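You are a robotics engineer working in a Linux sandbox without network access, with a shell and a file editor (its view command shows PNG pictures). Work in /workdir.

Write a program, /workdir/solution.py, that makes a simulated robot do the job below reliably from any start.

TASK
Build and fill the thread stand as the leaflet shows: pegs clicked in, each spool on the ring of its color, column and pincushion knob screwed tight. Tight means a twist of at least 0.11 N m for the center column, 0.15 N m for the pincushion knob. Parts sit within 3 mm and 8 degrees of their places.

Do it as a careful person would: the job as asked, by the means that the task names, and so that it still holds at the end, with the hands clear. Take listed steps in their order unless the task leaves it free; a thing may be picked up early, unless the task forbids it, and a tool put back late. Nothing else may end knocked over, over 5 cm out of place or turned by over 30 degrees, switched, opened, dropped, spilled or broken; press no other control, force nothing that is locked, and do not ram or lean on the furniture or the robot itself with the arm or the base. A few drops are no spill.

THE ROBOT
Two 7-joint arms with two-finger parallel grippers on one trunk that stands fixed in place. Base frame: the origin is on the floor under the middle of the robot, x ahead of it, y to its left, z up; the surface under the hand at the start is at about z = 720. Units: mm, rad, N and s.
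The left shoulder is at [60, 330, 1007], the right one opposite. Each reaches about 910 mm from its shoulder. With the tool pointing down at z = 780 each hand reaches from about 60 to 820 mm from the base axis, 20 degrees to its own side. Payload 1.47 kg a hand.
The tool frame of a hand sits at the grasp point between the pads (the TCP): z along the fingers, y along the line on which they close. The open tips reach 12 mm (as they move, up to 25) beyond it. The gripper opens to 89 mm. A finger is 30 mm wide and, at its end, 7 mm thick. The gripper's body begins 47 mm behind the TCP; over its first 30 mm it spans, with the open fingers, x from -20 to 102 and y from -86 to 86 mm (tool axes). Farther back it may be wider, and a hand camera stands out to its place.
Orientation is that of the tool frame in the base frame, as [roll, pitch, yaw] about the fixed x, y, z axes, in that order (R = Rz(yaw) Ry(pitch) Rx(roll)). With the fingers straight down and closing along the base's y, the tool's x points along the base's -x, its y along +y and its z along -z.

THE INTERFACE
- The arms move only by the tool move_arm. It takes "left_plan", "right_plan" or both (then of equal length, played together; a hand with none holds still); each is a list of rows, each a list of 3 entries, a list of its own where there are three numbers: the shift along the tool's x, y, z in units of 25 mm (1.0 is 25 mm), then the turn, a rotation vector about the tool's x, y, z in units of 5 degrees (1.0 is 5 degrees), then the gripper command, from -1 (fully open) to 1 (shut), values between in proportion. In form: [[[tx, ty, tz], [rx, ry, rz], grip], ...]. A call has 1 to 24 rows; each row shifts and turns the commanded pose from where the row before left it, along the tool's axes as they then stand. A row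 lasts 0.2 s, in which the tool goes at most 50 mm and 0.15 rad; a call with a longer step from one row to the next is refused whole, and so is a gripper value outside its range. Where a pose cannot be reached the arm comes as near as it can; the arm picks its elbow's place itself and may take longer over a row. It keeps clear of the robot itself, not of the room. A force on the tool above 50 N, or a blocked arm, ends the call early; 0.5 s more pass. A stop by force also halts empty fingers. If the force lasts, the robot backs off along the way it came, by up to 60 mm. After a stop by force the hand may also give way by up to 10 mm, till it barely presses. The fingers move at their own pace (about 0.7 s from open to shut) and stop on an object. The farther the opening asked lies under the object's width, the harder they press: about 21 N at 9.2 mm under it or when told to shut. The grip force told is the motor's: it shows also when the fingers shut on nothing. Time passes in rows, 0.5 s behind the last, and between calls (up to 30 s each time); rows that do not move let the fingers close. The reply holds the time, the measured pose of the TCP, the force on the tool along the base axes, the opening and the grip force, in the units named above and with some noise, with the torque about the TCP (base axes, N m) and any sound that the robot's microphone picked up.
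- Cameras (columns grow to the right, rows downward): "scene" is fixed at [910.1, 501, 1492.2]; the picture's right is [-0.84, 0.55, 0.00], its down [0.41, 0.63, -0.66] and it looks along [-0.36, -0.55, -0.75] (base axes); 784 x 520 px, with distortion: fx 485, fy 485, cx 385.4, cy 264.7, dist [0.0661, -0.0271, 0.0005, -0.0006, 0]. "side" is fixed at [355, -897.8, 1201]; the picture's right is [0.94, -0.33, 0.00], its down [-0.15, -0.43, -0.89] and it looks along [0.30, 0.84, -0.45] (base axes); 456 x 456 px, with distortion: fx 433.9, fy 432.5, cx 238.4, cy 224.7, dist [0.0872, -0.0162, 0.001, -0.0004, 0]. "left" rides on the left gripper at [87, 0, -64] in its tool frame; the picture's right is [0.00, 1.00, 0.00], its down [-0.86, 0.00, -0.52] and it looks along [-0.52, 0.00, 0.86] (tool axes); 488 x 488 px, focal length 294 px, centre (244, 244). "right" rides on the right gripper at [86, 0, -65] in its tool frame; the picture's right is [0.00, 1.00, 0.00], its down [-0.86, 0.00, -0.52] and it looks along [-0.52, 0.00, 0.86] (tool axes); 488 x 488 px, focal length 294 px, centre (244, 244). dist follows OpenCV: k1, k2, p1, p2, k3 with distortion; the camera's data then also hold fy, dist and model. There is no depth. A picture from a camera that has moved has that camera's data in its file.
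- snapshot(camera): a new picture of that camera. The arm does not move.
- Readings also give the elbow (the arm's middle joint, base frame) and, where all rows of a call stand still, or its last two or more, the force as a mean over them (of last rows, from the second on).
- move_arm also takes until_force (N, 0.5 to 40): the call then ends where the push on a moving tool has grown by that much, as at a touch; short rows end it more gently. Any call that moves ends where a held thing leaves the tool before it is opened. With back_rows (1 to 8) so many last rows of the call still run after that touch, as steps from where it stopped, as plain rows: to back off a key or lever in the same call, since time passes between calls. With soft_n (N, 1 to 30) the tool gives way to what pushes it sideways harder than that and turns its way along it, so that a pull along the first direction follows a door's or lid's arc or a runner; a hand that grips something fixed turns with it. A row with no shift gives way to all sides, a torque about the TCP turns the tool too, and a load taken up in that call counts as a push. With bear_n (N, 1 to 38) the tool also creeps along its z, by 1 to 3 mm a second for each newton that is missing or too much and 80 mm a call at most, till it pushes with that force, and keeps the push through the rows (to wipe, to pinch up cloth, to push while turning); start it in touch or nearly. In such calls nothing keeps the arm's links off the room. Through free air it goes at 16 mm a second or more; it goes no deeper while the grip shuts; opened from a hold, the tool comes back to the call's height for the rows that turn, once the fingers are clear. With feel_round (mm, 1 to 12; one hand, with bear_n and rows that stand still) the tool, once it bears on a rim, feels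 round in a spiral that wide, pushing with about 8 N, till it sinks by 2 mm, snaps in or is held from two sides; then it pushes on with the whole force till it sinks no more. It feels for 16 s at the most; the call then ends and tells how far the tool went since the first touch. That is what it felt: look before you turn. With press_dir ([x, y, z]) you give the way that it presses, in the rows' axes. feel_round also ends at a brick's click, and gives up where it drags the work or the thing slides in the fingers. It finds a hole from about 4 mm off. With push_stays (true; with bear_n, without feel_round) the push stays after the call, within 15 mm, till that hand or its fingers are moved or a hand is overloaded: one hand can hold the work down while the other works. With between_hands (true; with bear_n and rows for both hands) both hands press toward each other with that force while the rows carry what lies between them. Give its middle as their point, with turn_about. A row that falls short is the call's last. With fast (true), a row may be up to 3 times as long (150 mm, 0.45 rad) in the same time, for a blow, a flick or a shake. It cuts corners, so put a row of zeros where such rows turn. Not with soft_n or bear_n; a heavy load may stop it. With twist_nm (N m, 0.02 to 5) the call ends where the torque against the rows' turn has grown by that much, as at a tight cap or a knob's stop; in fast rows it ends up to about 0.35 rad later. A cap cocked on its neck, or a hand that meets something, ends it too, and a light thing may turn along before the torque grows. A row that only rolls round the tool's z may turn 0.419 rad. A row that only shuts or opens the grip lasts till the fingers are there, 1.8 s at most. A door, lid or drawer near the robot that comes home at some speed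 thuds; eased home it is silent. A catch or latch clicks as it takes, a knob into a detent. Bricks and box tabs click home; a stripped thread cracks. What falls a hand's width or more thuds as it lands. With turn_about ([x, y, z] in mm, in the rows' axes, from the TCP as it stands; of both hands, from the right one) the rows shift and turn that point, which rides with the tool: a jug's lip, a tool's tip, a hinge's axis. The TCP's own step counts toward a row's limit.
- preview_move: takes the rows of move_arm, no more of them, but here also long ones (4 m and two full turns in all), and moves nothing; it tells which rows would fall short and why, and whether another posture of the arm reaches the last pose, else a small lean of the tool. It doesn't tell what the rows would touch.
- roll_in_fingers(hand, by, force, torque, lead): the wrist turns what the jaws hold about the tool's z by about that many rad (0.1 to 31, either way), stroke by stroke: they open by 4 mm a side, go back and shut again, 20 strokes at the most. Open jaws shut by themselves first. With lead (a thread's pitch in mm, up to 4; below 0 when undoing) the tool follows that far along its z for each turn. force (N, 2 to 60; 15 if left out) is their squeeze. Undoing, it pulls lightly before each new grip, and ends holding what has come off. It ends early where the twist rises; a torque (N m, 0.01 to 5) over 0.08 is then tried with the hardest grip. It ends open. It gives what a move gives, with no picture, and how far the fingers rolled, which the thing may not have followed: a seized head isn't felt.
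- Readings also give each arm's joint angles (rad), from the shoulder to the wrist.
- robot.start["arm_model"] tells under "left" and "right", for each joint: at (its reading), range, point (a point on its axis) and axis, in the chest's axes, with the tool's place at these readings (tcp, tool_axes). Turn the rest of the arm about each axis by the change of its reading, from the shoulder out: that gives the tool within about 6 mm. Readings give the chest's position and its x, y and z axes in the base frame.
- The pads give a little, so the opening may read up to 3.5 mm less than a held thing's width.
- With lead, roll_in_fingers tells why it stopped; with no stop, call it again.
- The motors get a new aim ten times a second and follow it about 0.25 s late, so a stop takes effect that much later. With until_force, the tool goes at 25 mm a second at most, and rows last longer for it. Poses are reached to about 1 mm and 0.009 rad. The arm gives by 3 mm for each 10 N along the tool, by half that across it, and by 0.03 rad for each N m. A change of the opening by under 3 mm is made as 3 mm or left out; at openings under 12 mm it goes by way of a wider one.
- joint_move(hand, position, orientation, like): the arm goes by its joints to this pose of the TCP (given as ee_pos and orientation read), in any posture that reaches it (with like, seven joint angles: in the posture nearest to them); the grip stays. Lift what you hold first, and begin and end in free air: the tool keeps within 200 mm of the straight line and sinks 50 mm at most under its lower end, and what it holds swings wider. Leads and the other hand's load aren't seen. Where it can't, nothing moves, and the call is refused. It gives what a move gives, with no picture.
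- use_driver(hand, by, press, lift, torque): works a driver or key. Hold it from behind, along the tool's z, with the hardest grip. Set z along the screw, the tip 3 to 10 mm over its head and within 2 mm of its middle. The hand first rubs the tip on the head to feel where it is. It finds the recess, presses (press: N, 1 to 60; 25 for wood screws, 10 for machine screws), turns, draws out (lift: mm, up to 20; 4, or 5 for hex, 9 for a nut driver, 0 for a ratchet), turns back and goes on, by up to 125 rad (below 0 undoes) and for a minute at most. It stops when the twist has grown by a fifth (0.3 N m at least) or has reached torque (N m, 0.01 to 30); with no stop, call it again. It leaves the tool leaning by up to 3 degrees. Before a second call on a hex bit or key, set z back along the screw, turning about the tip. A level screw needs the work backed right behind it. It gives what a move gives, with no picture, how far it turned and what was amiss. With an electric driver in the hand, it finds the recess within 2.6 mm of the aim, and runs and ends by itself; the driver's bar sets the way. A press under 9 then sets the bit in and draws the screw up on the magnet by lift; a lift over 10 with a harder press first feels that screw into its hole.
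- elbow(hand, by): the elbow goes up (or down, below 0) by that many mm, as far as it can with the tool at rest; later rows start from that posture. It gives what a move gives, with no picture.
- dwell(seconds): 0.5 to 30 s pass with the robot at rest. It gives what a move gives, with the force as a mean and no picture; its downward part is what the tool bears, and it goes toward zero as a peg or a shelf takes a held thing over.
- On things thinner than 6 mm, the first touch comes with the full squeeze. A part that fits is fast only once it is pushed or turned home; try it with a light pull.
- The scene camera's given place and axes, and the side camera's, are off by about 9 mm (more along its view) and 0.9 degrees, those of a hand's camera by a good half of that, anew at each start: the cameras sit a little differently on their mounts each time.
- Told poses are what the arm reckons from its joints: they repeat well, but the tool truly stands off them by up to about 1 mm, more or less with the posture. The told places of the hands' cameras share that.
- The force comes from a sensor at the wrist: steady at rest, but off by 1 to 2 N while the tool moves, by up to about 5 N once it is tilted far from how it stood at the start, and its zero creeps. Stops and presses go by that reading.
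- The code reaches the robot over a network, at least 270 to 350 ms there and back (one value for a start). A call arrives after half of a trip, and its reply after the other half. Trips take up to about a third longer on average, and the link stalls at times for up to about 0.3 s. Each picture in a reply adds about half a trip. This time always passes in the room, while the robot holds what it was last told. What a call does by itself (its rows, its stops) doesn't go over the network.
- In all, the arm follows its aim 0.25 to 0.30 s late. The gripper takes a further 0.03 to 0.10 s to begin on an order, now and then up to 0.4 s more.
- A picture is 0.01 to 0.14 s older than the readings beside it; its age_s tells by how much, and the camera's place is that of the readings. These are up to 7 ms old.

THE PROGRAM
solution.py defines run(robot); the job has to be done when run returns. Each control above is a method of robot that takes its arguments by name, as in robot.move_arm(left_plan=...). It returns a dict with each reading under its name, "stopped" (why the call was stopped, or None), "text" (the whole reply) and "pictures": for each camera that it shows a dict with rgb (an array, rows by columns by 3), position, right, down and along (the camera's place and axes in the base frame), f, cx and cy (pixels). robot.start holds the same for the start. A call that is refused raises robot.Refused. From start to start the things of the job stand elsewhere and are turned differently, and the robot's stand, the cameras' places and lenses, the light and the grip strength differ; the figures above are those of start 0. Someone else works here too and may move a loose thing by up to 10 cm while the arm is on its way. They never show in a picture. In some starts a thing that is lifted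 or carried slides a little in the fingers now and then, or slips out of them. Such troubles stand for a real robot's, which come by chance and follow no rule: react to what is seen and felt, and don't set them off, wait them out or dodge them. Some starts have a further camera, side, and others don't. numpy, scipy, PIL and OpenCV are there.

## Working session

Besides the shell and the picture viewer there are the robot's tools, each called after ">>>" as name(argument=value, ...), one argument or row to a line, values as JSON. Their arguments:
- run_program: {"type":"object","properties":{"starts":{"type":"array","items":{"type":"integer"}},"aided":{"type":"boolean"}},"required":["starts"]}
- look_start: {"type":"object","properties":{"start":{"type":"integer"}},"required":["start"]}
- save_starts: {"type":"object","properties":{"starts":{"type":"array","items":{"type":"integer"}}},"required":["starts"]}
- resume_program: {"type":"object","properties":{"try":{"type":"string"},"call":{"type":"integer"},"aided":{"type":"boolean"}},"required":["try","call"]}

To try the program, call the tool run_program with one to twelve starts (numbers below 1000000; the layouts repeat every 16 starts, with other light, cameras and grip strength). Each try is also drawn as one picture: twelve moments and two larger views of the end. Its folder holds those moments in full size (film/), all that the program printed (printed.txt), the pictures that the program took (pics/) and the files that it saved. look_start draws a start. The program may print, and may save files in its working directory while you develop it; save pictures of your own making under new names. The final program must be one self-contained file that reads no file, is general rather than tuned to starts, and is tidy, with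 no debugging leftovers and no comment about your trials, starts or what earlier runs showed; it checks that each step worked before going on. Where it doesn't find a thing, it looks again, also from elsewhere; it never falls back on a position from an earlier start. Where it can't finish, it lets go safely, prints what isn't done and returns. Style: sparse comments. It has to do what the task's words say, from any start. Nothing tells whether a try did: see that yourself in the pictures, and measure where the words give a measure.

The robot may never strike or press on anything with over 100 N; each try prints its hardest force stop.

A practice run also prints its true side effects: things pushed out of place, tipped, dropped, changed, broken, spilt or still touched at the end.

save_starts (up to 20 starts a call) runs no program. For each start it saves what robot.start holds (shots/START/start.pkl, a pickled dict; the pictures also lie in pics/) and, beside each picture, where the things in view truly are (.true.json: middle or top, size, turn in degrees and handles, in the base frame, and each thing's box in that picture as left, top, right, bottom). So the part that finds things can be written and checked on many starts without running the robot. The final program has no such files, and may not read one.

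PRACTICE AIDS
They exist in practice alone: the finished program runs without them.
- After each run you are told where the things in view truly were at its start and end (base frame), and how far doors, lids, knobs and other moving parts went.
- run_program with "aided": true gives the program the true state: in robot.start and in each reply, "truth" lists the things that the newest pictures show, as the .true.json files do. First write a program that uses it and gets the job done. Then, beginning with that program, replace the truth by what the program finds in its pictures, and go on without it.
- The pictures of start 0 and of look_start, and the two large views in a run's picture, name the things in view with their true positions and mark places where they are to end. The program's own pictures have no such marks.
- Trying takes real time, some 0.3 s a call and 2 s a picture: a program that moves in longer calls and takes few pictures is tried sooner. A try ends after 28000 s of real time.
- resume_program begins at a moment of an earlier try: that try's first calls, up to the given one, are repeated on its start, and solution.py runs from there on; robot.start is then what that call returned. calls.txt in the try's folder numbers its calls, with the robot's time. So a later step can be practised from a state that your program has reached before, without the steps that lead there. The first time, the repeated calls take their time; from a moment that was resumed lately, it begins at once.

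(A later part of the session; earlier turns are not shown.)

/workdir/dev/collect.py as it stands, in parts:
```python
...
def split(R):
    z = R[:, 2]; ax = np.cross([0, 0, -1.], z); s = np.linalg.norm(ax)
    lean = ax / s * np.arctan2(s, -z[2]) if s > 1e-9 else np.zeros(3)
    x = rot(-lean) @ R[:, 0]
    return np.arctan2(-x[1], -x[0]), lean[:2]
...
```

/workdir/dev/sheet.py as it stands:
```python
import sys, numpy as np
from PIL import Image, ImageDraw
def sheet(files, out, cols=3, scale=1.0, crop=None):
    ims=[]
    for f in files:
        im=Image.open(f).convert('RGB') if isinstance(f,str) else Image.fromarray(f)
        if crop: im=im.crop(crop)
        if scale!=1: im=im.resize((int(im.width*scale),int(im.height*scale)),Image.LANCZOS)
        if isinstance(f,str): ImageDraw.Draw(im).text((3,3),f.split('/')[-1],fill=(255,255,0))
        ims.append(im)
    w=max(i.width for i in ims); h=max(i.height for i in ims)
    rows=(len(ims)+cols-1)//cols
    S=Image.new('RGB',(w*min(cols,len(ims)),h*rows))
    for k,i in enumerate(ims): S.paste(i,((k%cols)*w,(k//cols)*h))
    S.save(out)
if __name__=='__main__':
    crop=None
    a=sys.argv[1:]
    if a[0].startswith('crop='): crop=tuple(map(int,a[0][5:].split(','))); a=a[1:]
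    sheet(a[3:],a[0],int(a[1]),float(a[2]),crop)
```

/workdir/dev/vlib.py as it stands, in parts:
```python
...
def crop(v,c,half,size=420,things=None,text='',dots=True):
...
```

>>> run_program(
  starts=[160,163,164,165,166,168,169,170,171,172,174,175],
)

```text
start 160: the program ran to its end; ended at 1275 s after 738 calls; force stops 0; side effects: none; picture: runs/020_start160/film.png
truly, at the start (base frame, mm): red wooden spool middle [594.0, -271.0, 748.0], turned 13.0 degrees; orange wooden spool middle [651.0, 77.0, 748.0], turned -70.0 degrees; yellow wooden spool middle [598.0, 304.0, 748.0], turned -108.0 degrees; green wooden spool middle [490.0, -120.0, 748.0], turned 53.0 degrees; blue wooden spool middle [595.0, -395.0, 748.0], turned -180.0 degrees; purple wooden spool middle [460.0, 82.0, 745.0], turned 138.0 degrees; bobbin tier middle [790.0, 191.0, 736.0], turned 11.0 degrees; wound bobbin middle [524.0, 244.0, 732.0], turned 175.0 degrees; wound bobbin middle [581.0, 205.0, 732.0], turned -89.0 degrees; wound bobbin middle [594.0, -488.0, 732.0], turned 107.0 degrees; wound bobbin middle [638.0, -447.0, 732.0], turned 51.0 degrees; center column middle [767.0, -146.0, 737.0], turned -130.0 degrees; spool peg middle [550.0, 35.0, 759.0], turned 180.0 degrees; spool peg middle [550.0, -265.0, 759.0], turned 180.0 degrees; spool peg middle [550.0, 85.0, 759.0], turned 180.0 degrees; spool peg middle [550.0, -315.0, 759.0], turned 180.0 degrees
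truly, at the end (base frame, mm): red wooden spool middle [593.0, -85.0, 764.0], turned 133.0 degrees; orange wooden spool middle [647.0, -55.0, 764.0], turned 0.0 degrees; yellow wooden spool middle [700.0, -86.0, 764.0], turned -48.0 degrees; green wooden spool middle [699.0, -147.0, 764.0], turned -117.0 degrees; blue wooden spool middle [646.0, -179.0, 764.0], turned -1.0 degrees; purple wooden spool middle [591.0, -147.0, 764.0], turned -141.0 degrees; bobbin tier middle [647.0, -116.0, 820.0], turned 0.0 degrees; wound bobbin middle [623.0, -92.0, 821.0], turned -167.0 degrees; wound bobbin middle [671.0, -92.0, 821.0], turned -93.0 degrees; wound bobbin middle [671.0, -140.0, 821.0], turned -176.0 degrees; wound bobbin middle [623.0, -140.0, 821.0], turned 67.0 degrees; center column middle [646.0, -116.0, 789.0], turned -49.0 degrees; spool peg middle [700.0, -86.0, 763.0], turned 142.0 degrees; spool peg middle [592.0, -147.0, 763.0], turned 63.0 degrees; spool peg middle [647.0, -54.0, 763.0], turned 175.0 degrees; spool peg middle [645.0, -179.0, 763.0], turned 42.0 degrees
purple spool: the purple spool lay otherwise than it had seemed
purple spool: the purple spool lay otherwise than it had seemed
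The thread stand is built and filled.

start 163: the program ran to its end; ended at 1286 s after 689 calls; force stops 0; side effects: none; picture: runs/020_start163/film.png
truly, at the start (base frame, mm): red wooden spool middle [493.0, -7.0, 748.0], turned -165.0 degrees; orange wooden spool middle [492.0, -65.0, 748.0], turned -31.0 degrees; yellow wooden spool middle [588.0, 205.0, 748.0], turned 37.0 degrees; green wooden spool middle [520.0, -399.0, 748.0], turned 10.0 degrees; blue wooden spool middle [604.0, -388.0, 748.0], turned 10.0 degrees; purple wooden spool middle [439.0, 125.0, 735.0], turned 94.0 degrees; bobbin tier middle [715.0, 125.0, 737.0], turned -90.0 degrees; wound bobbin middle [659.0, 227.0, 732.0], turned -119.0 degrees; wound bobbin middle [579.0, 334.0, 732.0], turned 67.0 degrees; wound bobbin middle [668.0, -400.0, 732.0], turned -47.0 degrees; wound bobbin middle [639.0, -465.0, 732.0], turned 167.0 degrees; center column middle [740.0, -282.0, 738.0], turned -56.0 degrees; spool peg middle [550.0, 85.0, 759.0], turned 180.0 degrees; spool peg middle [550.0, -215.0, 759.0], turned 180.0 degrees; spool peg middle [550.0, 135.0, 759.0], turned 180.0 degrees; spool peg middle [550.0, -265.0, 759.0], turned 180.0 degrees
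truly, at the end (base frame, mm): red wooden spool middle [588.0, -39.0, 764.0], turned -143.0 degrees; orange wooden spool middle [641.0, -6.0, 764.0], turned 0.0 degrees; yellow wooden spool middle [697.0, -35.0, 764.0], turned -170.0 degrees; green wooden spool middle [698.0, -97.0, 764.0], turned -58.0 degrees; blue wooden spool middle [645.0, -131.0, 764.0], turned -79.0 degrees; purple wooden spool middle [590.0, -101.0, 764.0], turned -159.0 degrees; bobbin tier middle [644.0, -68.0, 820.0], turned -88.0 degrees; wound bobbin middle [667.0, -43.0, 821.0], turned 170.0 degrees; wound bobbin middle [619.0, -45.0, 821.0], turned 58.0 degrees; wound bobbin middle [621.0, -92.0, 821.0], turned -45.0 degrees; wound bobbin middle [669.0, -91.0, 821.0], turned -130.0 degrees; center column middle [643.0, -68.0, 789.0], turned 170.0 degrees; spool peg middle [696.0, -35.0, 763.0], turned 159.0 degrees; spool peg middle [590.0, -101.0, 763.0], turned -63.0 degrees; spool peg middle [641.0, -6.0, 763.0], turned -20.0 degrees; spool peg middle [645.0, -130.0, 763.0], turned 52.0 degrees
The thread stand is built and filled.

start 164: the program ran to its end; ended at 1374 s after 762 calls; force stops 0; side effects: none; picture: runs/020_start164/film.png
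truly, at the start (base frame, mm): red wooden spool middle [651.0, -303.0, 748.0], turned -115.0 degrees; orange wooden spool middle [451.0, 22.0, 735.0], turned -86.0 degrees; yellow wooden spool middle [682.0, 322.0, 748.0], turned 121.0 degrees; green wooden spool middle [439.0, -346.0, 735.0], turned -93.0 degrees; blue wooden spool middle [602.0, -424.0, 748.0], turned -25.0 degrees; purple wooden spool middle [492.0, 121.0, 748.0], turned -56.0 degrees; bobbin tier middle [814.0, 170.0, 735.0], turned -109.0 degrees; wound bobbin middle [601.0, 248.0, 732.0], turned -96.0 degrees; wound bobbin middle [596.0, 293.0, 732.0], turned 82.0 degrees; wound bobbin middle [730.0, -399.0, 732.0], turned 149.0 degrees; wound bobbin middle [652.0, -461.0, 732.0], turned 94.0 degrees; center column middle [737.0, 83.0, 738.0], turned 45.0 degrees; spool peg middle [550.0, 35.0, 759.0], turned 180.0 degrees; spool peg middle [550.0, -265.0, 759.0], turned 180.0 degrees; spool peg middle [550.0, 85.0, 759.0], turned 180.0 degrees; spool peg middle [550.0, -315.0, 759.0], turned 180.0 degrees
truly, at the end (base frame, mm): red wooden spool middle [592.0, -91.0, 764.0], turned -4.0 degrees; orange wooden spool middle [646.0, -59.0, 764.0], turned -27.0 degrees; yellow wooden spool middle [699.0, -91.0, 764.0], turned -178.0 degrees; green wooden spool middle [700.0, -151.0, 764.0], turned 49.0 degrees; blue wooden spool middle [647.0, -183.0, 764.0], turned -144.0 degrees; purple wooden spool middle [592.0, -154.0, 764.0], turned -34.0 degrees; bobbin tier middle [646.0, -121.0, 820.0], turned -87.0 degrees; wound bobbin middle [669.0, -96.0, 821.0], turned -15.0 degrees; wound bobbin middle [622.0, -99.0, 821.0], turned 104.0 degrees; wound bobbin middle [624.0, -146.0, 821.0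], turned 91.0 degrees; wound bobbin middle [672.0, -144.0, 821.0], turned 149.0 degrees; center column middle [646.0, -122.0, 789.0], turned -130.0 degrees; spool peg middle [699.0, -90.0, 763.0], turned 146.0 degrees; spool peg middle [593.0, -154.0, 763.0], turned -68.0 degrees; spool peg middle [645.0, -60.0, 763.0], turned 160.0 degrees; spool peg middle [647.0, -184.0, 763.0], turned 31.0 degrees
yellow spool: the yellow spool lay otherwise than it had seemed
orange spool: the orange spool lay otherwise than it had seemed
bobbin 2: the left arm didn't get there: stopped in row 5 (left hand): the held thing left the tool; the commanded pose is now the measured one
pincushion knob: the knob lay otherwise than it had seemed
The thread stand is built and filled.

start 165: the program ran to its end; ended at 1347 s after 721 calls; force stops 0; side effects: none; picture: runs/020_start165/film.png
truly, at the start (base frame, mm): red wooden spool middle [562.0, -345.0, 748.0], turned 80.0 degrees; orange wooden spool middle [537.0, 163.0, 748.0], turned 93.0 degrees; yellow wooden spool middle [735.0, 290.0, 748.0], turned -132.0 degrees; green wooden spool middle [511.0, -46.0, 745.0], turned 109.0 degrees; blue wooden spool middle [642.0, -306.0, 748.0], turned -98.0 degrees; purple wooden spool middle [679.0, 123.0, 748.0], turned 144.0 degrees; bobbin tier middle [765.0, 175.0, 737.0], turned -90.0 degrees; wound bobbin middle [560.0, 328.0, 732.0], turned 147.0 degrees; wound bobbin middle [605.0, 301.0, 732.0], turned 119.0 degrees; wound bobbin middle [731.0, -336.0, 732.0], turned 103.0 degrees; wound bobbin middle [711.0, -376.0, 732.0], turned -23.0 degrees; center column middle [853.0, -62.0, 732.0], turned 157.0 degrees; spool peg middle [600.0,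 135.0, 759.0], turned 180.0 degrees; spool peg middle [600.0, -165.0, 759.0], turned 180.0 degrees; spool peg middle [600.0, 185.0, 759.0], turned 180.0 degrees; spool peg middle [600.0, -215.0, 759.0], turned 180.0 degrees
truly, at the end (base frame, mm): red wooden spool middle [635.0, 11.0, 764.0], turned 140.0 degrees; orange wooden spool middle [690.0, 41.0, 764.0], turned -87.0 degrees; yellow wooden spool middle [743.0, 9.0, 764.0], turned -73.0 degrees; green wooden spool middle [742.0, -53.0, 764.0], turned 63.0 degrees; blue wooden spool middle [689.0, -83.0, 764.0], turned 52.0 degrees; purple wooden spool middle [635.0, -52.0, 764.0], turned -57.0 degrees; bobbin tier middle [690.0, -21.0, 820.0], turned -90.0 degrees; wound bobbin middle [666.0, 3.0, 821.0], turned 160.0 degrees; wound bobbin middle [713.0, 3.0, 821.0], turned -174.0 degrees; wound bobbin middle [666.0, -45.0, 821.0], turned 107.0 degrees; wound bobbin middle [714.0, -45.0, 821.0], turned -98.0 degrees; center column middle [689.0, -21.0, 789.0], turned 13.0 degrees; spool peg middle [743.0, 10.0, 763.0], turned -109.0 degrees; spool peg middle [635.0, -51.0, 763.0], turned -83.0 degrees; spool peg middle [689.0, 41.0, 763.0], turned -5.0 degrees; spool peg middle [689.0, -83.0, 763.0], turned 29.0 degrees
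center column: the column slipped out
pincushion knob: the knob lay otherwise than it had seemed
The thread stand is built and filled.

start 166: the program ran to its end; ended at 1265 s after 687 calls; force stops 0; side effects: none; picture: runs/020_start166/film.png
truly, at the start (base frame, mm): red wooden spool middle [563.0, -409.0, 748.0], turned -84.0 degrees; orange wooden spool middle [497.0, -180.0, 748.0], turned 121.0 degrees; yellow wooden spool middle [732.0, 326.0, 748.0], turned -72.0 degrees; green wooden spool middle [634.0, -305.0, 748.0], turned -69.0 degrees; blue wooden spool middle [630.0, -365.0, 748.0], turned -90.0 degrees; purple wooden spool middle [603.0, 93.0, 748.0], turned -45.0 degrees; bobbin tier middle [715.0, 125.0, 737.0], turned -90.0 degrees; wound bobbin middle [740.0, 202.0, 732.0], turned -161.0 degrees; wound bobbin middle [489.0, 208.0, 732.0], turned -162.0 degrees; wound bobbin middle [703.0, -339.0, 732.0], turned -153.0 degrees; wound bobbin middle [663.0, -414.0, 732.0], turned 25.0 degrees; center column middle [761.0, -385.0, 738.0], turned -64.0 degrees; spool peg middle [550.0, 85.0, 759.0], turned 180.0 degrees; spool peg middle [550.0, -215.0, 759.0], turned 180.0 degrees; spool peg middle [550.0, 135.0, 759.0], turned 180.0 degrees; spool peg middle [550.0, -265.0, 759.0], turned 180.0 degrees
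truly, at the end (base frame, mm): red wooden spool middle [594.0, -35.0, 764.0], turned -14.0 degrees; orange wooden spool middle [647.0, -5.0, 764.0], turned 130.0 degrees; yellow wooden spool middle [702.0, -37.0, 764.0], turned -13.0 degrees; green wooden spool middle [699.0, -98.0, 764.0], turned -141.0 degrees; blue wooden spool middle [645.0, -128.0, 764.0], turned 149.0 degrees; purple wooden spool middle [592.0, -96.0, 764.0], turned -66.0 degrees; bobbin tier middle [647.0, -67.0, 820.0], turned -91.0 degrees; wound bobbin middle [671.0, -43.0, 821.0], turned 138.0 degrees; wound bobbin middle [624.0, -43.0, 821.0], turned -158.0 degrees; wound bobbin middle [623.0, -90.0, 821.0], turned -130.0 degrees; center column middle [647.0, -67.0, 789.0], turned 179.0 degrees; spool peg middle [701.0, -37.0, 763.0], turned 59.0 degrees; spool peg middle [592.0, -97.0, 763.0], turned -72.0 degrees; spool peg middle [648.0, -5.0, 763.0], turned 159.0 degrees; spool peg middle [645.0, -129.0, 763.0], turned 51.0 degrees; spool peg middle [594.0, -35.0, 763.0], turned 139.0 degrees
pincushion knob: the knob lay otherwise than it had seemed
The thread stand is built and filled.

start 168: the program ran to its end; ended at 1308 s after 737 calls; force stops 0; side effects: none; picture: runs/020_start168/film.png
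truly, at the start (base frame, mm): red wooden spool middle [628.0, -327.0, 748.0], turned -92.0 degrees; orange wooden spool middle [497.0, 288.0, 748.0], turned 42.0 degrees; yellow wooden spool middle [553.0, 449.0, 748.0], turned -152.0 degrees; green wooden spool middle [539.0, -263.0, 748.0], turned -49.0 degrees; blue wooden spool middle [610.0, -245.0, 748.0], turned -70.0 degrees; purple wooden spool middle [451.0, 189.0, 735.0], turned -85.0 degrees; bobbin tier middle [715.0, 275.0, 737.0], turned -90.0 degrees; wound bobbin middle [703.0, 535.0, 726.0], turned 128.0 degrees; wound bobbin middle [690.0, 348.0, 732.0], turned 16.0 degrees; wound bobbin middle [607.0, -192.0, 732.0], turned 122.0 degrees; wound bobbin middle [726.0, -315.0, 732.0], turned -112.0 degrees; center column middle [677.0, -61.0, 738.0], turned 129.0 degrees; spool peg middle [550.0, 235.0, 759.0], turned 180.0 degrees; spool peg middle [550.0, -65.0, 759.0], turned 180.0 degrees; spool peg middle [550.0, 285.0, 759.0], turned 180.0 degrees; spool peg middle [550.0, -115.0, 759.0], turned 180.0 degrees
truly, at the end (base frame, mm): red wooden spool middle [586.0, 117.0, 764.0], turned 97.0 degrees; orange wooden spool middle [641.0, 148.0, 764.0], turned 120.0 degrees; yellow wooden spool middle [694.0, 116.0, 764.0], turned -133.0 degrees; green wooden spool middle [694.0, 53.0, 764.0], turned -110.0 degrees; blue wooden spool middle [639.0, 23.0, 764.0], turned 170.0 degrees; purple wooden spool middle [585.0, 55.0, 764.0], turned -18.0 degrees; bobbin tier middle [640.0, 86.0, 820.0], turned -91.0 degrees; wound bobbin middle [617.0, 110.0, 821.0], turned 173.0 degrees; wound bobbin middle [664.0, 109.0, 821.0], turned -16.0 degrees; wound bobbin middle [616.0, 63.0, 821.0],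 turned 131.0 degrees; wound bobbin middle [663.0, 62.0, 821.0], turned 173.0 degrees; center column middle [640.0, 85.0, 789.0], turned 37.0 degrees; spool peg middle [694.0, 115.0, 763.0], turned -113.0 degrees; spool peg middle [586.0, 55.0, 763.0], turned 158.0 degrees; spool peg middle [641.0, 147.0, 763.0], turned -41.0 degrees; spool peg middle [639.0, 23.0, 763.0], turned -159.0 degrees
The thread stand is built and filled.

start 169: the program ran to its end; ended at 1187 s after 674 calls; force stops 0; side effects: none; picture: runs/020_start169/film.png
truly, at the start (base frame, mm): red wooden spool middle [597.0, -201.0, 748.0], turned 162.0 degrees; orange wooden spool middle [492.0, -54.0, 748.0], turned -91.0 degrees; yellow wooden spool middle [765.0, 268.0, 748.0], turned -85.0 degrees; green wooden spool middle [524.0, -370.0, 748.0], turned 139.0 degrees; blue wooden spool middle [601.0, -351.0, 748.0], turned 2.0 degrees; purple wooden spool middle [597.0, 186.0, 748.0], turned -84.0 degrees; bobbin tier middle [731.0, 178.0, 737.0], turned 101.0 degrees; wound bobbin middle [492.0, 237.0, 732.0], turned 40.0 degrees; wound bobbin middle [558.0, 318.0, 732.0], turned 1.0 degrees; wound bobbin middle [680.0, -294.0, 732.0], turned 171.0 degrees; wound bobbin middle [672.0, -361.0, 732.0], turned -63.0 degrees; center column middle [764.0, -153.0, 737.0], turned -130.0 degrees; spool peg middle [550.0, 135.0, 759.0], turned 180.0 degrees; spool peg middle [550.0, -165.0, 759.0], turned 180.0 degrees; spool peg middle [550.0, 185.0, 759.0], turned 180.0 degrees; spool peg middle [550.0, -215.0, 759.0], turned 180.0 degrees
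truly, at the end (base frame, mm): red wooden spool middle [591.0, 24.0, 764.0], turned -80.0 degrees; orange wooden spool middle [647.0, 52.0, 764.0], turned -74.0 degrees; yellow wooden spool middle [698.0, 17.0, 764.0], turned 22.0 degrees; green wooden spool middle [696.0, -44.0, 764.0], turned 136.0 degrees; blue wooden spool middle [639.0, -72.0, 764.0], turned -91.0 degrees; purple wooden spool middle [588.0, -38.0, 764.0], turned 153.0 degrees; bobbin tier middle [643.0, -10.0, 820.0], turned 88.0 degrees; wound bobbin middle [667.0, 14.0, 821.0], turned 44.0 degrees; wound bobbin middle [620.0, 15.0, 821.0], turned -16.0 degrees; wound bobbin middle [618.0, -33.0, 821.0], turned 169.0 degrees; wound bobbin middle [666.0, -34.0, 821.0], turned -1.0 degrees; center column middle [643.0, -11.0, 789.0], turned -53.0 degrees; spool peg middle [699.0, 17.0, 763.0], turned -94.0 degrees; spool peg middle [588.0, -38.0, 763.0], turned -62.0 degrees; spool peg middle [647.0, 51.0, 763.0], turned -124.0 degrees; spool peg middle [640.0, -73.0, 763.0], turned 118.0 degrees
The thread stand is built and filled.

start 170: the program ran to its end; ended at 1418 s after 772 calls; force stops 0; side effects: none; picture: runs/020_start170/film.png
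truly, at the start (base frame, mm): red wooden spool middle [487.0, -45.0, 748.0], turned -179.0 degrees; orange wooden spool middle [609.0, 108.0, 748.0], turned 47.0 degrees; yellow wooden spool middle [743.0, 338.0, 748.0], turned 54.0 degrees; green wooden spool middle [633.0, -490.0, 735.0], turned 9.0 degrees; blue wooden spool middle [699.0, -294.0, 748.0], turned -13.0 degrees; purple wooden spool middle [461.0, 167.0, 745.0], turned 121.0 degrees; bobbin tier middle [662.0, 232.0, 737.0], turned -141.0 degrees; wound bobbin middle [537.0, 305.0, 732.0], turned -41.0 degrees; wound bobbin middle [628.0, 344.0, 732.0], turned -172.0 degrees; wound bobbin middle [588.0, -333.0, 732.0], turned -15.0 degrees; wound bobbin middle [648.0, -327.0, 732.0], turned -99.0 degrees; center column middle [764.0, -301.0, 737.0], turned -113.0 degrees; spool peg middle [550.0, 135.0, 759.0], turned 180.0 degrees; spool peg middle [550.0, -165.0, 759.0], turned 180.0 degrees; spool peg middle [550.0, 185.0, 759.0], turned 180.0 degrees; spool peg middle [550.0, -215.0, 759.0], turned 180.0 degrees
truly, at the end (base frame, mm): red wooden spool middle [593.0, 26.0, 764.0], turned -161.0 degrees; orange wooden spool middle [648.0, 55.0, 764.0], turned 46.0 degrees; yellow wooden spool middle [701.0, 22.0, 764.0], turned 92.0 degrees; green wooden spool middle [698.0, -39.0, 764.0], turned -19.0 degrees; blue wooden spool middle [644.0, -69.0, 764.0], turned -125.0 degrees; purple wooden spool middle [591.0, -36.0, 764.0], turned 123.0 degrees; bobbin tier middle [647.0, -7.0, 820.0], turned 178.0 degrees; wound bobbin middle [672.0, 17.0, 821.0], turned -93.0 degrees; wound bobbin middle [624.0, 18.0, 821.0], turned -168.0 degrees; wound bobbin middle [670.0, -31.0, 821.0],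 turned 47.0 degrees; wound bobbin middle [622.0, -30.0, 821.0], turned -76.0 degrees; center column middle [646.0, -7.0, 789.0], turned 44.0 degrees; spool peg middle [701.0, 22.0, 763.0], turned -99.0 degrees; spool peg middle [591.0, -37.0, 763.0], turned -66.0 degrees; spool peg middle [648.0, 55.0, 763.0], turned -38.0 degrees; spool peg middle [644.0, -69.0, 763.0], turned -177.0 degrees
peg at blue: the right arm didn't get there: stopped in row 1 (right hand): the held thing left the tool; the commanded pose is now the measured one
purple spool: the purple spool lay otherwise than it had seemed
purple spool: the purple spool wasn't where it had been seen
purple spool: the purple spool lay otherwise than it had seemed
purple spool: the purple spool lay otherwise than it had seemed
The thread stand is built and filled.

start 171: the program ran to its end; ended at 1359 s after 724 calls; force stops 0; side effects: none; picture: runs/020_start171/film.png
truly, at the start (base frame, mm): red wooden spool middle [442.0, -182.0, 735.0], turned -83.0 degrees; orange wooden spool middle [518.0, 96.0, 748.0], turned -165.0 degrees; yellow wooden spool middle [681.0, 356.0, 748.0], turned 107.0 degrees; green wooden spool middle [541.0, -348.0, 748.0], turned -138.0 degrees; blue wooden spool middle [688.0, -321.0, 748.0], turned 97.0 degrees; purple wooden spool middle [620.0, 220.0, 748.0], turned -117.0 degrees; bobbin tier middle [791.0, 273.0, 736.0], turned 38.0 degrees; wound bobbin middle [517.0, 257.0, 732.0], turned 18.0 degrees; wound bobbin middle [572.0, 387.0, 732.0], turned 125.0 degrees; wound bobbin middle [654.0, -408.0, 732.0], turned -153.0 degrees; wound bobbin middle [679.0, -368.0, 732.0], turned -78.0 degrees; center column middle [767.0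, -17.0, 737.0], turned -39.0 degrees; spool peg middle [550.0, 135.0, 759.0], turned 180.0 degrees; spool peg middle [550.0, -165.0, 759.0], turned 180.0 degrees; spool peg middle [550.0, 185.0, 759.0], turned 180.0 degrees; spool peg middle [550.0, -215.0, 759.0], turned 180.0 degrees
truly, at the end (base frame, mm): red wooden spool middle [593.0, 20.0, 764.0], turned -31.0 degrees; orange wooden spool middle [648.0, 47.0, 764.0], turned 13.0 degrees; yellow wooden spool middle [700.0, 14.0, 764.0], turned 137.0 degrees; green wooden spool middle [698.0, -48.0, 764.0], turned -180.0 degrees; blue wooden spool middle [644.0, -77.0, 764.0], turned -35.0 degrees; purple wooden spool middle [591.0, -43.0, 764.0], turned -179.0 degrees; bobbin tier middle [646.0, -14.0, 820.0], turned -4.0 degrees; wound bobbin middle [671.0, 8.0, 821.0], turned -68.0 degrees; wound bobbin middle [624.0, 11.0, 821.0], turned 115.0 degrees; wound bobbin middle [669.0, -39.0, 821.0], turned -92.0 degrees; wound bobbin middle [621.0, -37.0, 821.0], turned -77.0 degrees; center column middle [646.0, -14.0, 789.0], turned 59.0 degrees; spool peg middle [701.0, 14.0, 763.0], turned -62.0 degrees; spool peg middle [591.0, -43.0, 763.0], turned -94.0 degrees; spool peg middle [648.0, 48.0, 763.0], turned -38.0 degrees; spool peg middle [643.0, -76.0, 763.0], turned 36.0 degrees
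yellow spool: the yellow spool wasn't where it had been seen
The thread stand is built and filled.

start 172: the program ran to its end; ended at 1442 s after 772 calls; force stops 0; side effects: none; picture: runs/020_start172/film.png
truly, at the start (base frame, mm): red wooden spool middle [479.0, -238.0, 748.0], turned 131.0 degrees; orange wooden spool middle [594.0, -183.0, 748.0], turned 4.0 degrees; yellow wooden spool middle [651.0, 319.0, 748.0], turned 16.0 degrees; green wooden spool middle [641.0, -444.0, 748.0], turned 146.0 degrees; blue wooden spool middle [636.0, -337.0, 748.0], turned 167.0 degrees; purple wooden spool middle [440.0, 90.0, 735.0], turned -87.0 degrees; bobbin tier middle [681.0, 149.0, 737.0], turned 140.0 degrees; wound bobbin middle [558.0, 332.0, 732.0], turned 32.0 degrees; wound bobbin middle [736.0, 367.0, 732.0], turned -127.0 degrees; wound bobbin middle [696.0, -310.0, 732.0], turned 41.0 degrees; wound bobbin middle [588.0, -359.0, 732.0], turned 148.0 degrees; center column middle [795.0, -291.0, 734.0], turned 68.0 degrees; spool peg middle [550.0, 135.0, 759.0], turned 180.0 degrees; spool peg middle [550.0, -165.0, 759.0], turned 180.0 degrees; spool peg middle [550.0, 185.0, 759.0], turned 180.0 degrees; spool peg middle [550.0, -215.0, 759.0], turned 180.0 degrees
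truly, at the end (base frame, mm): red wooden spool middle [592.0, 19.0, 764.0], turned 172.0 degrees; orange wooden spool middle [645.0, 49.0, 764.0], turned 64.0 degrees; yellow wooden spool middle [698.0, 18.0, 764.0], turned 57.0 degrees; green wooden spool middle [699.0, -44.0, 764.0], turned 127.0 degrees; blue wooden spool middle [646.0, -75.0, 764.0], turned 109.0 degrees; purple wooden spool middle [592.0, -44.0, 764.0], turned 81.0 degrees; bobbin tier middle [646.0, -13.0, 820.0], turned 91.0 degrees; wound bobbin middle [669.0, 12.0, 821.0], turned -60.0 degrees; wound bobbin middle [622.0, 11.0, 821.0], turned -120.0 degrees; wound bobbin middle [623.0, -37.0, 821.0], turned 67.0 degrees; wound bobbin middle [671.0, -36.0, 821.0], turned -134.0 degrees; center column middle [645.0, -13.0, 789.0], turned 44.0 degrees; spool peg middle [698.0, 19.0, 763.0], turned -99.0 degrees; spool peg middle [591.0, -44.0, 763.0], turned -156.0 degrees; spool peg middle [645.0, 49.0, 763.0], turned -45.0 degrees; spool peg middle [645.0, -75.0, 763.0], turned 60.0 degrees
peg at red: the left arm didn't get there: stopped in row 17 (left hand): the held thing left the tool; the commanded pose is now the measured one
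red spool: the red spool lay otherwise than it had seemed
purple spool: the purple spool wasn't where it had been seen
The thread stand is built and filled.

start 174: the program ran to its end; ended at 1203 s after 676 calls; force stops 0; side effects: none; picture: runs/020_start174/film.png
truly, at the start (base frame, mm): red wooden spool middle [497.0, -295.0, 748.0], turned 137.0 degrees; orange wooden spool middle [480.0, -175.0, 748.0], turned 22.0 degrees; yellow wooden spool middle [534.0, 277.0, 748.0], turned 8.0 degrees; green wooden spool middle [524.0, 50.0, 748.0], turned -159.0 degrees; blue wooden spool middle [647.0, -391.0, 748.0], turned -67.0 degrees; purple wooden spool middle [499.0, 143.0, 748.0], turned -38.0 degrees; bobbin tier middle [715.0, 125.0, 737.0], turned -90.0 degrees; wound bobbin middle [675.0, 337.0, 732.0], turned -153.0 degrees; wound bobbin middle [726.0, 209.0, 732.0], turned -40.0 degrees; wound bobbin middle [641.0, -452.0, 732.0], turned -15.0 degrees; wound bobbin middle [599.0, -362.0, 732.0], turned 9.0 degrees; center column middle [704.0, -464.0, 738.0], turned 60.0 degrees; spool peg middle [550.0, 85.0, 759.0], turned 180.0 degrees; spool peg middle [550.0, -215.0, 759.0], turned 180.0 degrees; spool peg middle [550.0, 135.0, 759.0], turned 180.0 degrees; spool peg middle [550.0, -265.0, 759.0], turned 180.0 degrees
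truly, at the end (base frame, mm): red wooden spool middle [591.0, -35.0, 764.0], turned -172.0 degrees; orange wooden spool middle [643.0, -4.0, 764.0], turned 42.0 degrees; yellow wooden spool middle [698.0, -36.0, 764.0], turned 58.0 degrees; green wooden spool middle [698.0, -98.0, 764.0], turned 151.0 degrees; blue wooden spool middle [644.0, -128.0, 764.0], turned -117.0 degrees; purple wooden spool middle [591.0, -98.0, 764.0], turned -37.0 degrees; bobbin tier middle [645.0, -67.0, 820.0], turned -90.0 degrees; wound bobbin middle [621.0, -43.0, 821.0], turned -148.0 degrees; wound bobbin middle [669.0, -42.0, 821.0], turned -87.0 degrees; wound bobbin middle [669.0, -90.0, 821.0], turned 47.0 degrees; wound bobbin middle [621.0, -90.0, 821.0], turned -47.0 degrees; center column middle [644.0, -66.0, 789.0], turned 0.0 degrees; spool peg middle [698.0, -35.0, 763.0], turned 171.0 degrees; spool peg middle [591.0, -97.0, 763.0], turned -77.0 degrees; spool peg middle [644.0, -4.0, 763.0], turned -112.0 degrees; spool peg middle [644.0, -128.0, 763.0], turned 61.0 degrees
The thread stand is built and filled.

start 175: the program ran to its end; ended at 1300 s after 748 calls; force stops 0; side effects: none; picture: runs/020_start175/film.png
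truly, at the start (base frame, mm): red wooden spool middle [443.0, -22.0, 735.0], turned -81.0 degrees; orange wooden spool middle [605.0, -79.0, 748.0], turned -4.0 degrees; yellow wooden spool middle [533.0, 383.0, 748.0], turned -69.0 degrees; green wooden spool middle [494.0, 141.0, 748.0], turned -173.0 degrees; blue wooden spool middle [639.0, -277.0, 748.0], turned 46.0 degrees; purple wooden spool middle [603.0, 231.0, 748.0], turned -45.0 degrees; bobbin tier middle [780.0, 385.0, 737.0], turned -123.0 degrees; wound bobbin middle [616.0, 441.0, 732.0], turned 130.0 degrees; wound bobbin middle [678.0, 416.0, 732.0], turned -11.0 degrees; wound bobbin middle [650.0, -217.0, 732.0], turned 149.0 degrees; wound bobbin middle [592.0, -237.0, 732.0], turned 92.0 degrees; center column middle [761.0, -94.0, 737.0], turned 127.0 degrees; spool peg middle [550.0, 235.0, 759.0], turned 180.0 degrees; spool peg middle [550.0, -65.0, 759.0], turned 180.0 degrees; spool peg middle [550.0, 285.0, 759.0], turned 180.0 degrees; spool peg middle [550.0, -115.0, 759.0], turned 180.0 degrees
truly, at the end (base frame, mm): red wooden spool middle [594.0, 119.0, 764.0], turned -168.0 degrees; orange wooden spool middle [647.0, 153.0, 764.0], turned -111.0 degrees; yellow wooden spool middle [702.0, 124.0, 764.0], turned -7.0 degrees; green wooden spool middle [705.0, 62.0, 764.0], turned -131.0 degrees; blue wooden spool middle [652.0, 29.0, 764.0], turned -81.0 degrees; purple wooden spool middle [597.0, 57.0, 764.0], turned 178.0 degrees; bobbin tier middle [649.0, 91.0, 820.0], turned -86.0 degrees; wound bobbin middle [624.0, 113.0, 821.0], turned 130.0 degrees; wound bobbin middle [672.0, 117.0, 821.0], turned -62.0 degrees; wound bobbin middle [627.0, 66.0, 821.0], turned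 157.0 degrees; wound bobbin middle [676.0, 69.0, 821.0], turned 40.0 degrees; center column middle [649.0, 90.0, 789.0], turned 21.0 degrees; spool peg middle [701.0, 123.0, 763.0], turned -175.0 degrees; spool peg middle [596.0, 57.0, 763.0], turned 154.0 degrees; spool peg middle [647.0, 152.0, 763.0], turned -52.0 degrees; spool peg middle [651.0, 28.0, 763.0], turned -165.0 degrees
pincushion knob: the knob lay otherwise than it had seemed
The thread stand is built and filled.
```

```bash
cd /workdir && cmp solution.py runs/020_start166/solution.py && tail -12 runs/020_start166/calls.txt | cut -c1-400; ls runs/020_start166/pics | tail -6; ls runs/020_start166; python3 - <<'EOF'
import glob,sys
sys.path.insert(0,'dev')
from sheet import sheet
from PIL import Image, ImageDraw
import numpy as np
ims=[]
for d in sorted(glob.glob('runs/020_start*')):
    f=sorted(glob.glob(d+'/pics/*.png'))[-1]
    im=Image.open(f).convert('RGB').resize((340,340)); ImageDraw.Draw(im).text((3,3),d[-3:]+' '+f.split('/')[-1],fill=(255,255,0)); ims.append(np.array(im))
sheet(ims,'tmp/v.png',4)
EOF
```

```text
676 1247.8 s move_arm
677 1249.2 s move_arm
678 1250.7 s move_arm
679 1252.2 s move_arm
680 1253.5 s move_arm
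681 1254.8 s move_arm
682 1256.1 s move_arm
683 1257.8 s move_arm
684 1258.2 s snapshot
685 1259.7 s move_arm
686 1263.8 s move_arm
687 1265.1 s move_arm
721_right.json
721_right.png
730_right.json
730_right.png
741_right.json
741_right.png
calls.txt
film
film.png
pics
printed.txt
solution.py
```

```bash
cd /workdir && python3 - <<'EOF'
import glob,sys,os
sys.path.insert(0,'dev')
from sheet import sheet
from PIL import Image, ImageDraw
import numpy as np
ims=[]
for d in sorted(glob.glob('runs/020_start*')):
    f=max(glob.glob(d+'/pics/*.png'),key=lambda f:int(os.path.basename(f).split('_')[0]))
    im=Image.open(f).convert('RGB').crop((94,30,394,330)).resize((360,360)); ImageDraw.Draw(im).text((3,3),d[-3:]+' '+f.split('/')[-1],fill=(255,255,0)); ims.append(np.array(im))
sheet(ims,'tmp/v.png',4)
EOF
cat runs/020_start166/pics/741_right.json; cat runs/020_start166/printed.txt
```

```text
{"position": [590.2, -5.7, 980.8], "right": [0.732, 0.6813, -0.0002], "down": [0.5856, -0.629, 0.5114], "along": [0.3483, -0.3744, -0.8594], "f": 293.8, "cx": 244.0, "cy": 244.0, "age_s": 0.048}pincushion knob: the knob lay otherwise than it had seemed
The thread stand is built and filled.
```

View /workdir/tmp/v.png

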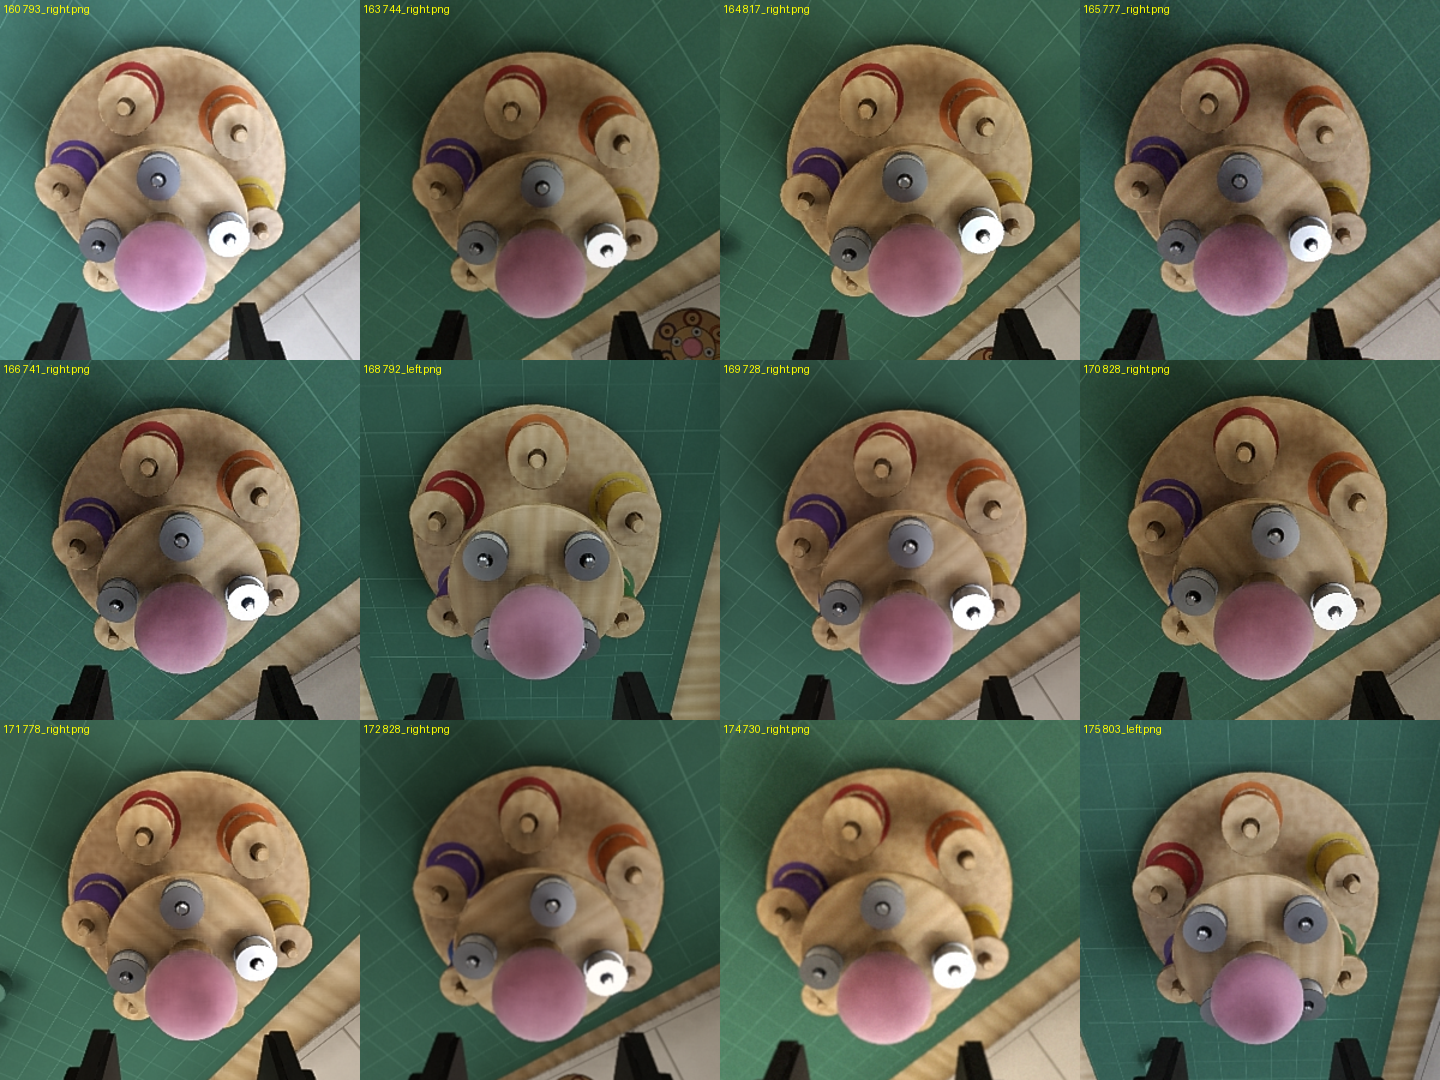

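```bash
cd /workdir && python3 - <<'EOF'
import glob,sys,os
sys.path.insert(0,'dev')
from sheet import sheet
from PIL import Image, ImageDraw
import numpy as np
fs=sorted(glob.glob('runs/020_start166/pics/*.png'),key=lambda f:int(os.path.basename(f).split('_')[0]))[-14:-2:2]
ims=[]
for f in fs:
    im=Image.open(f).convert('RGB').resize((400,400)); ImageDraw.Draw(im).text((3,3),f.split('/')[-1],fill=(255,255,0)); ims.append(np.array(im))
f=sorted(glob.glob('runs/020_start166/film/*.png'))[-1]; im=Image.open(f).convert('RGB'); print(im.size)
ims.append(np.array(im.crop((280,120,480,320)).resize((400,400),Image.LANCZOS)))
sheet(ims,'tmp/v.png',4)
EOF
```

```text
(640, 400)
```

View /workdir/tmp/v.png

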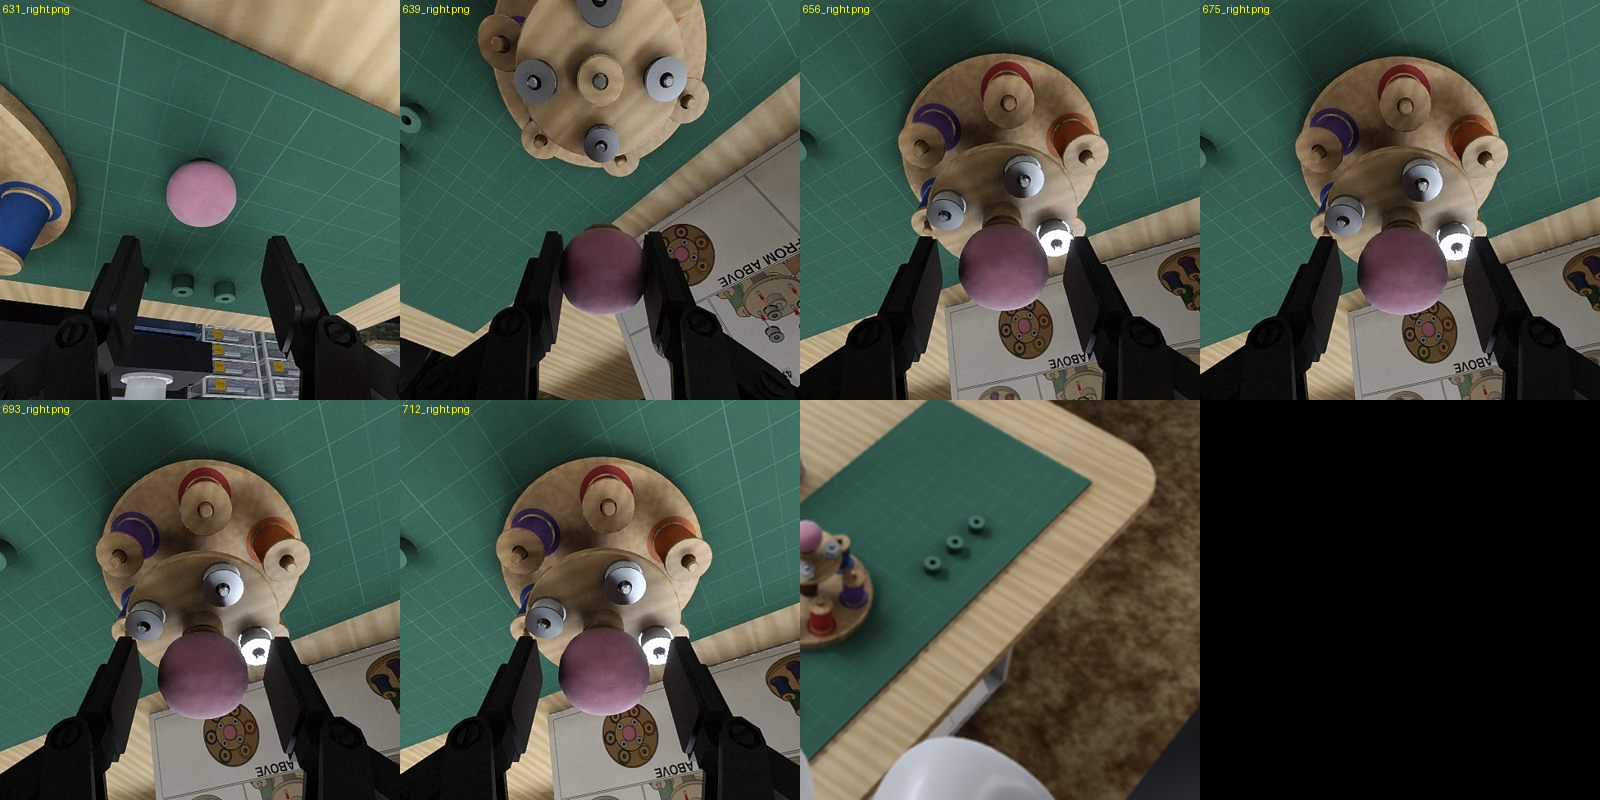

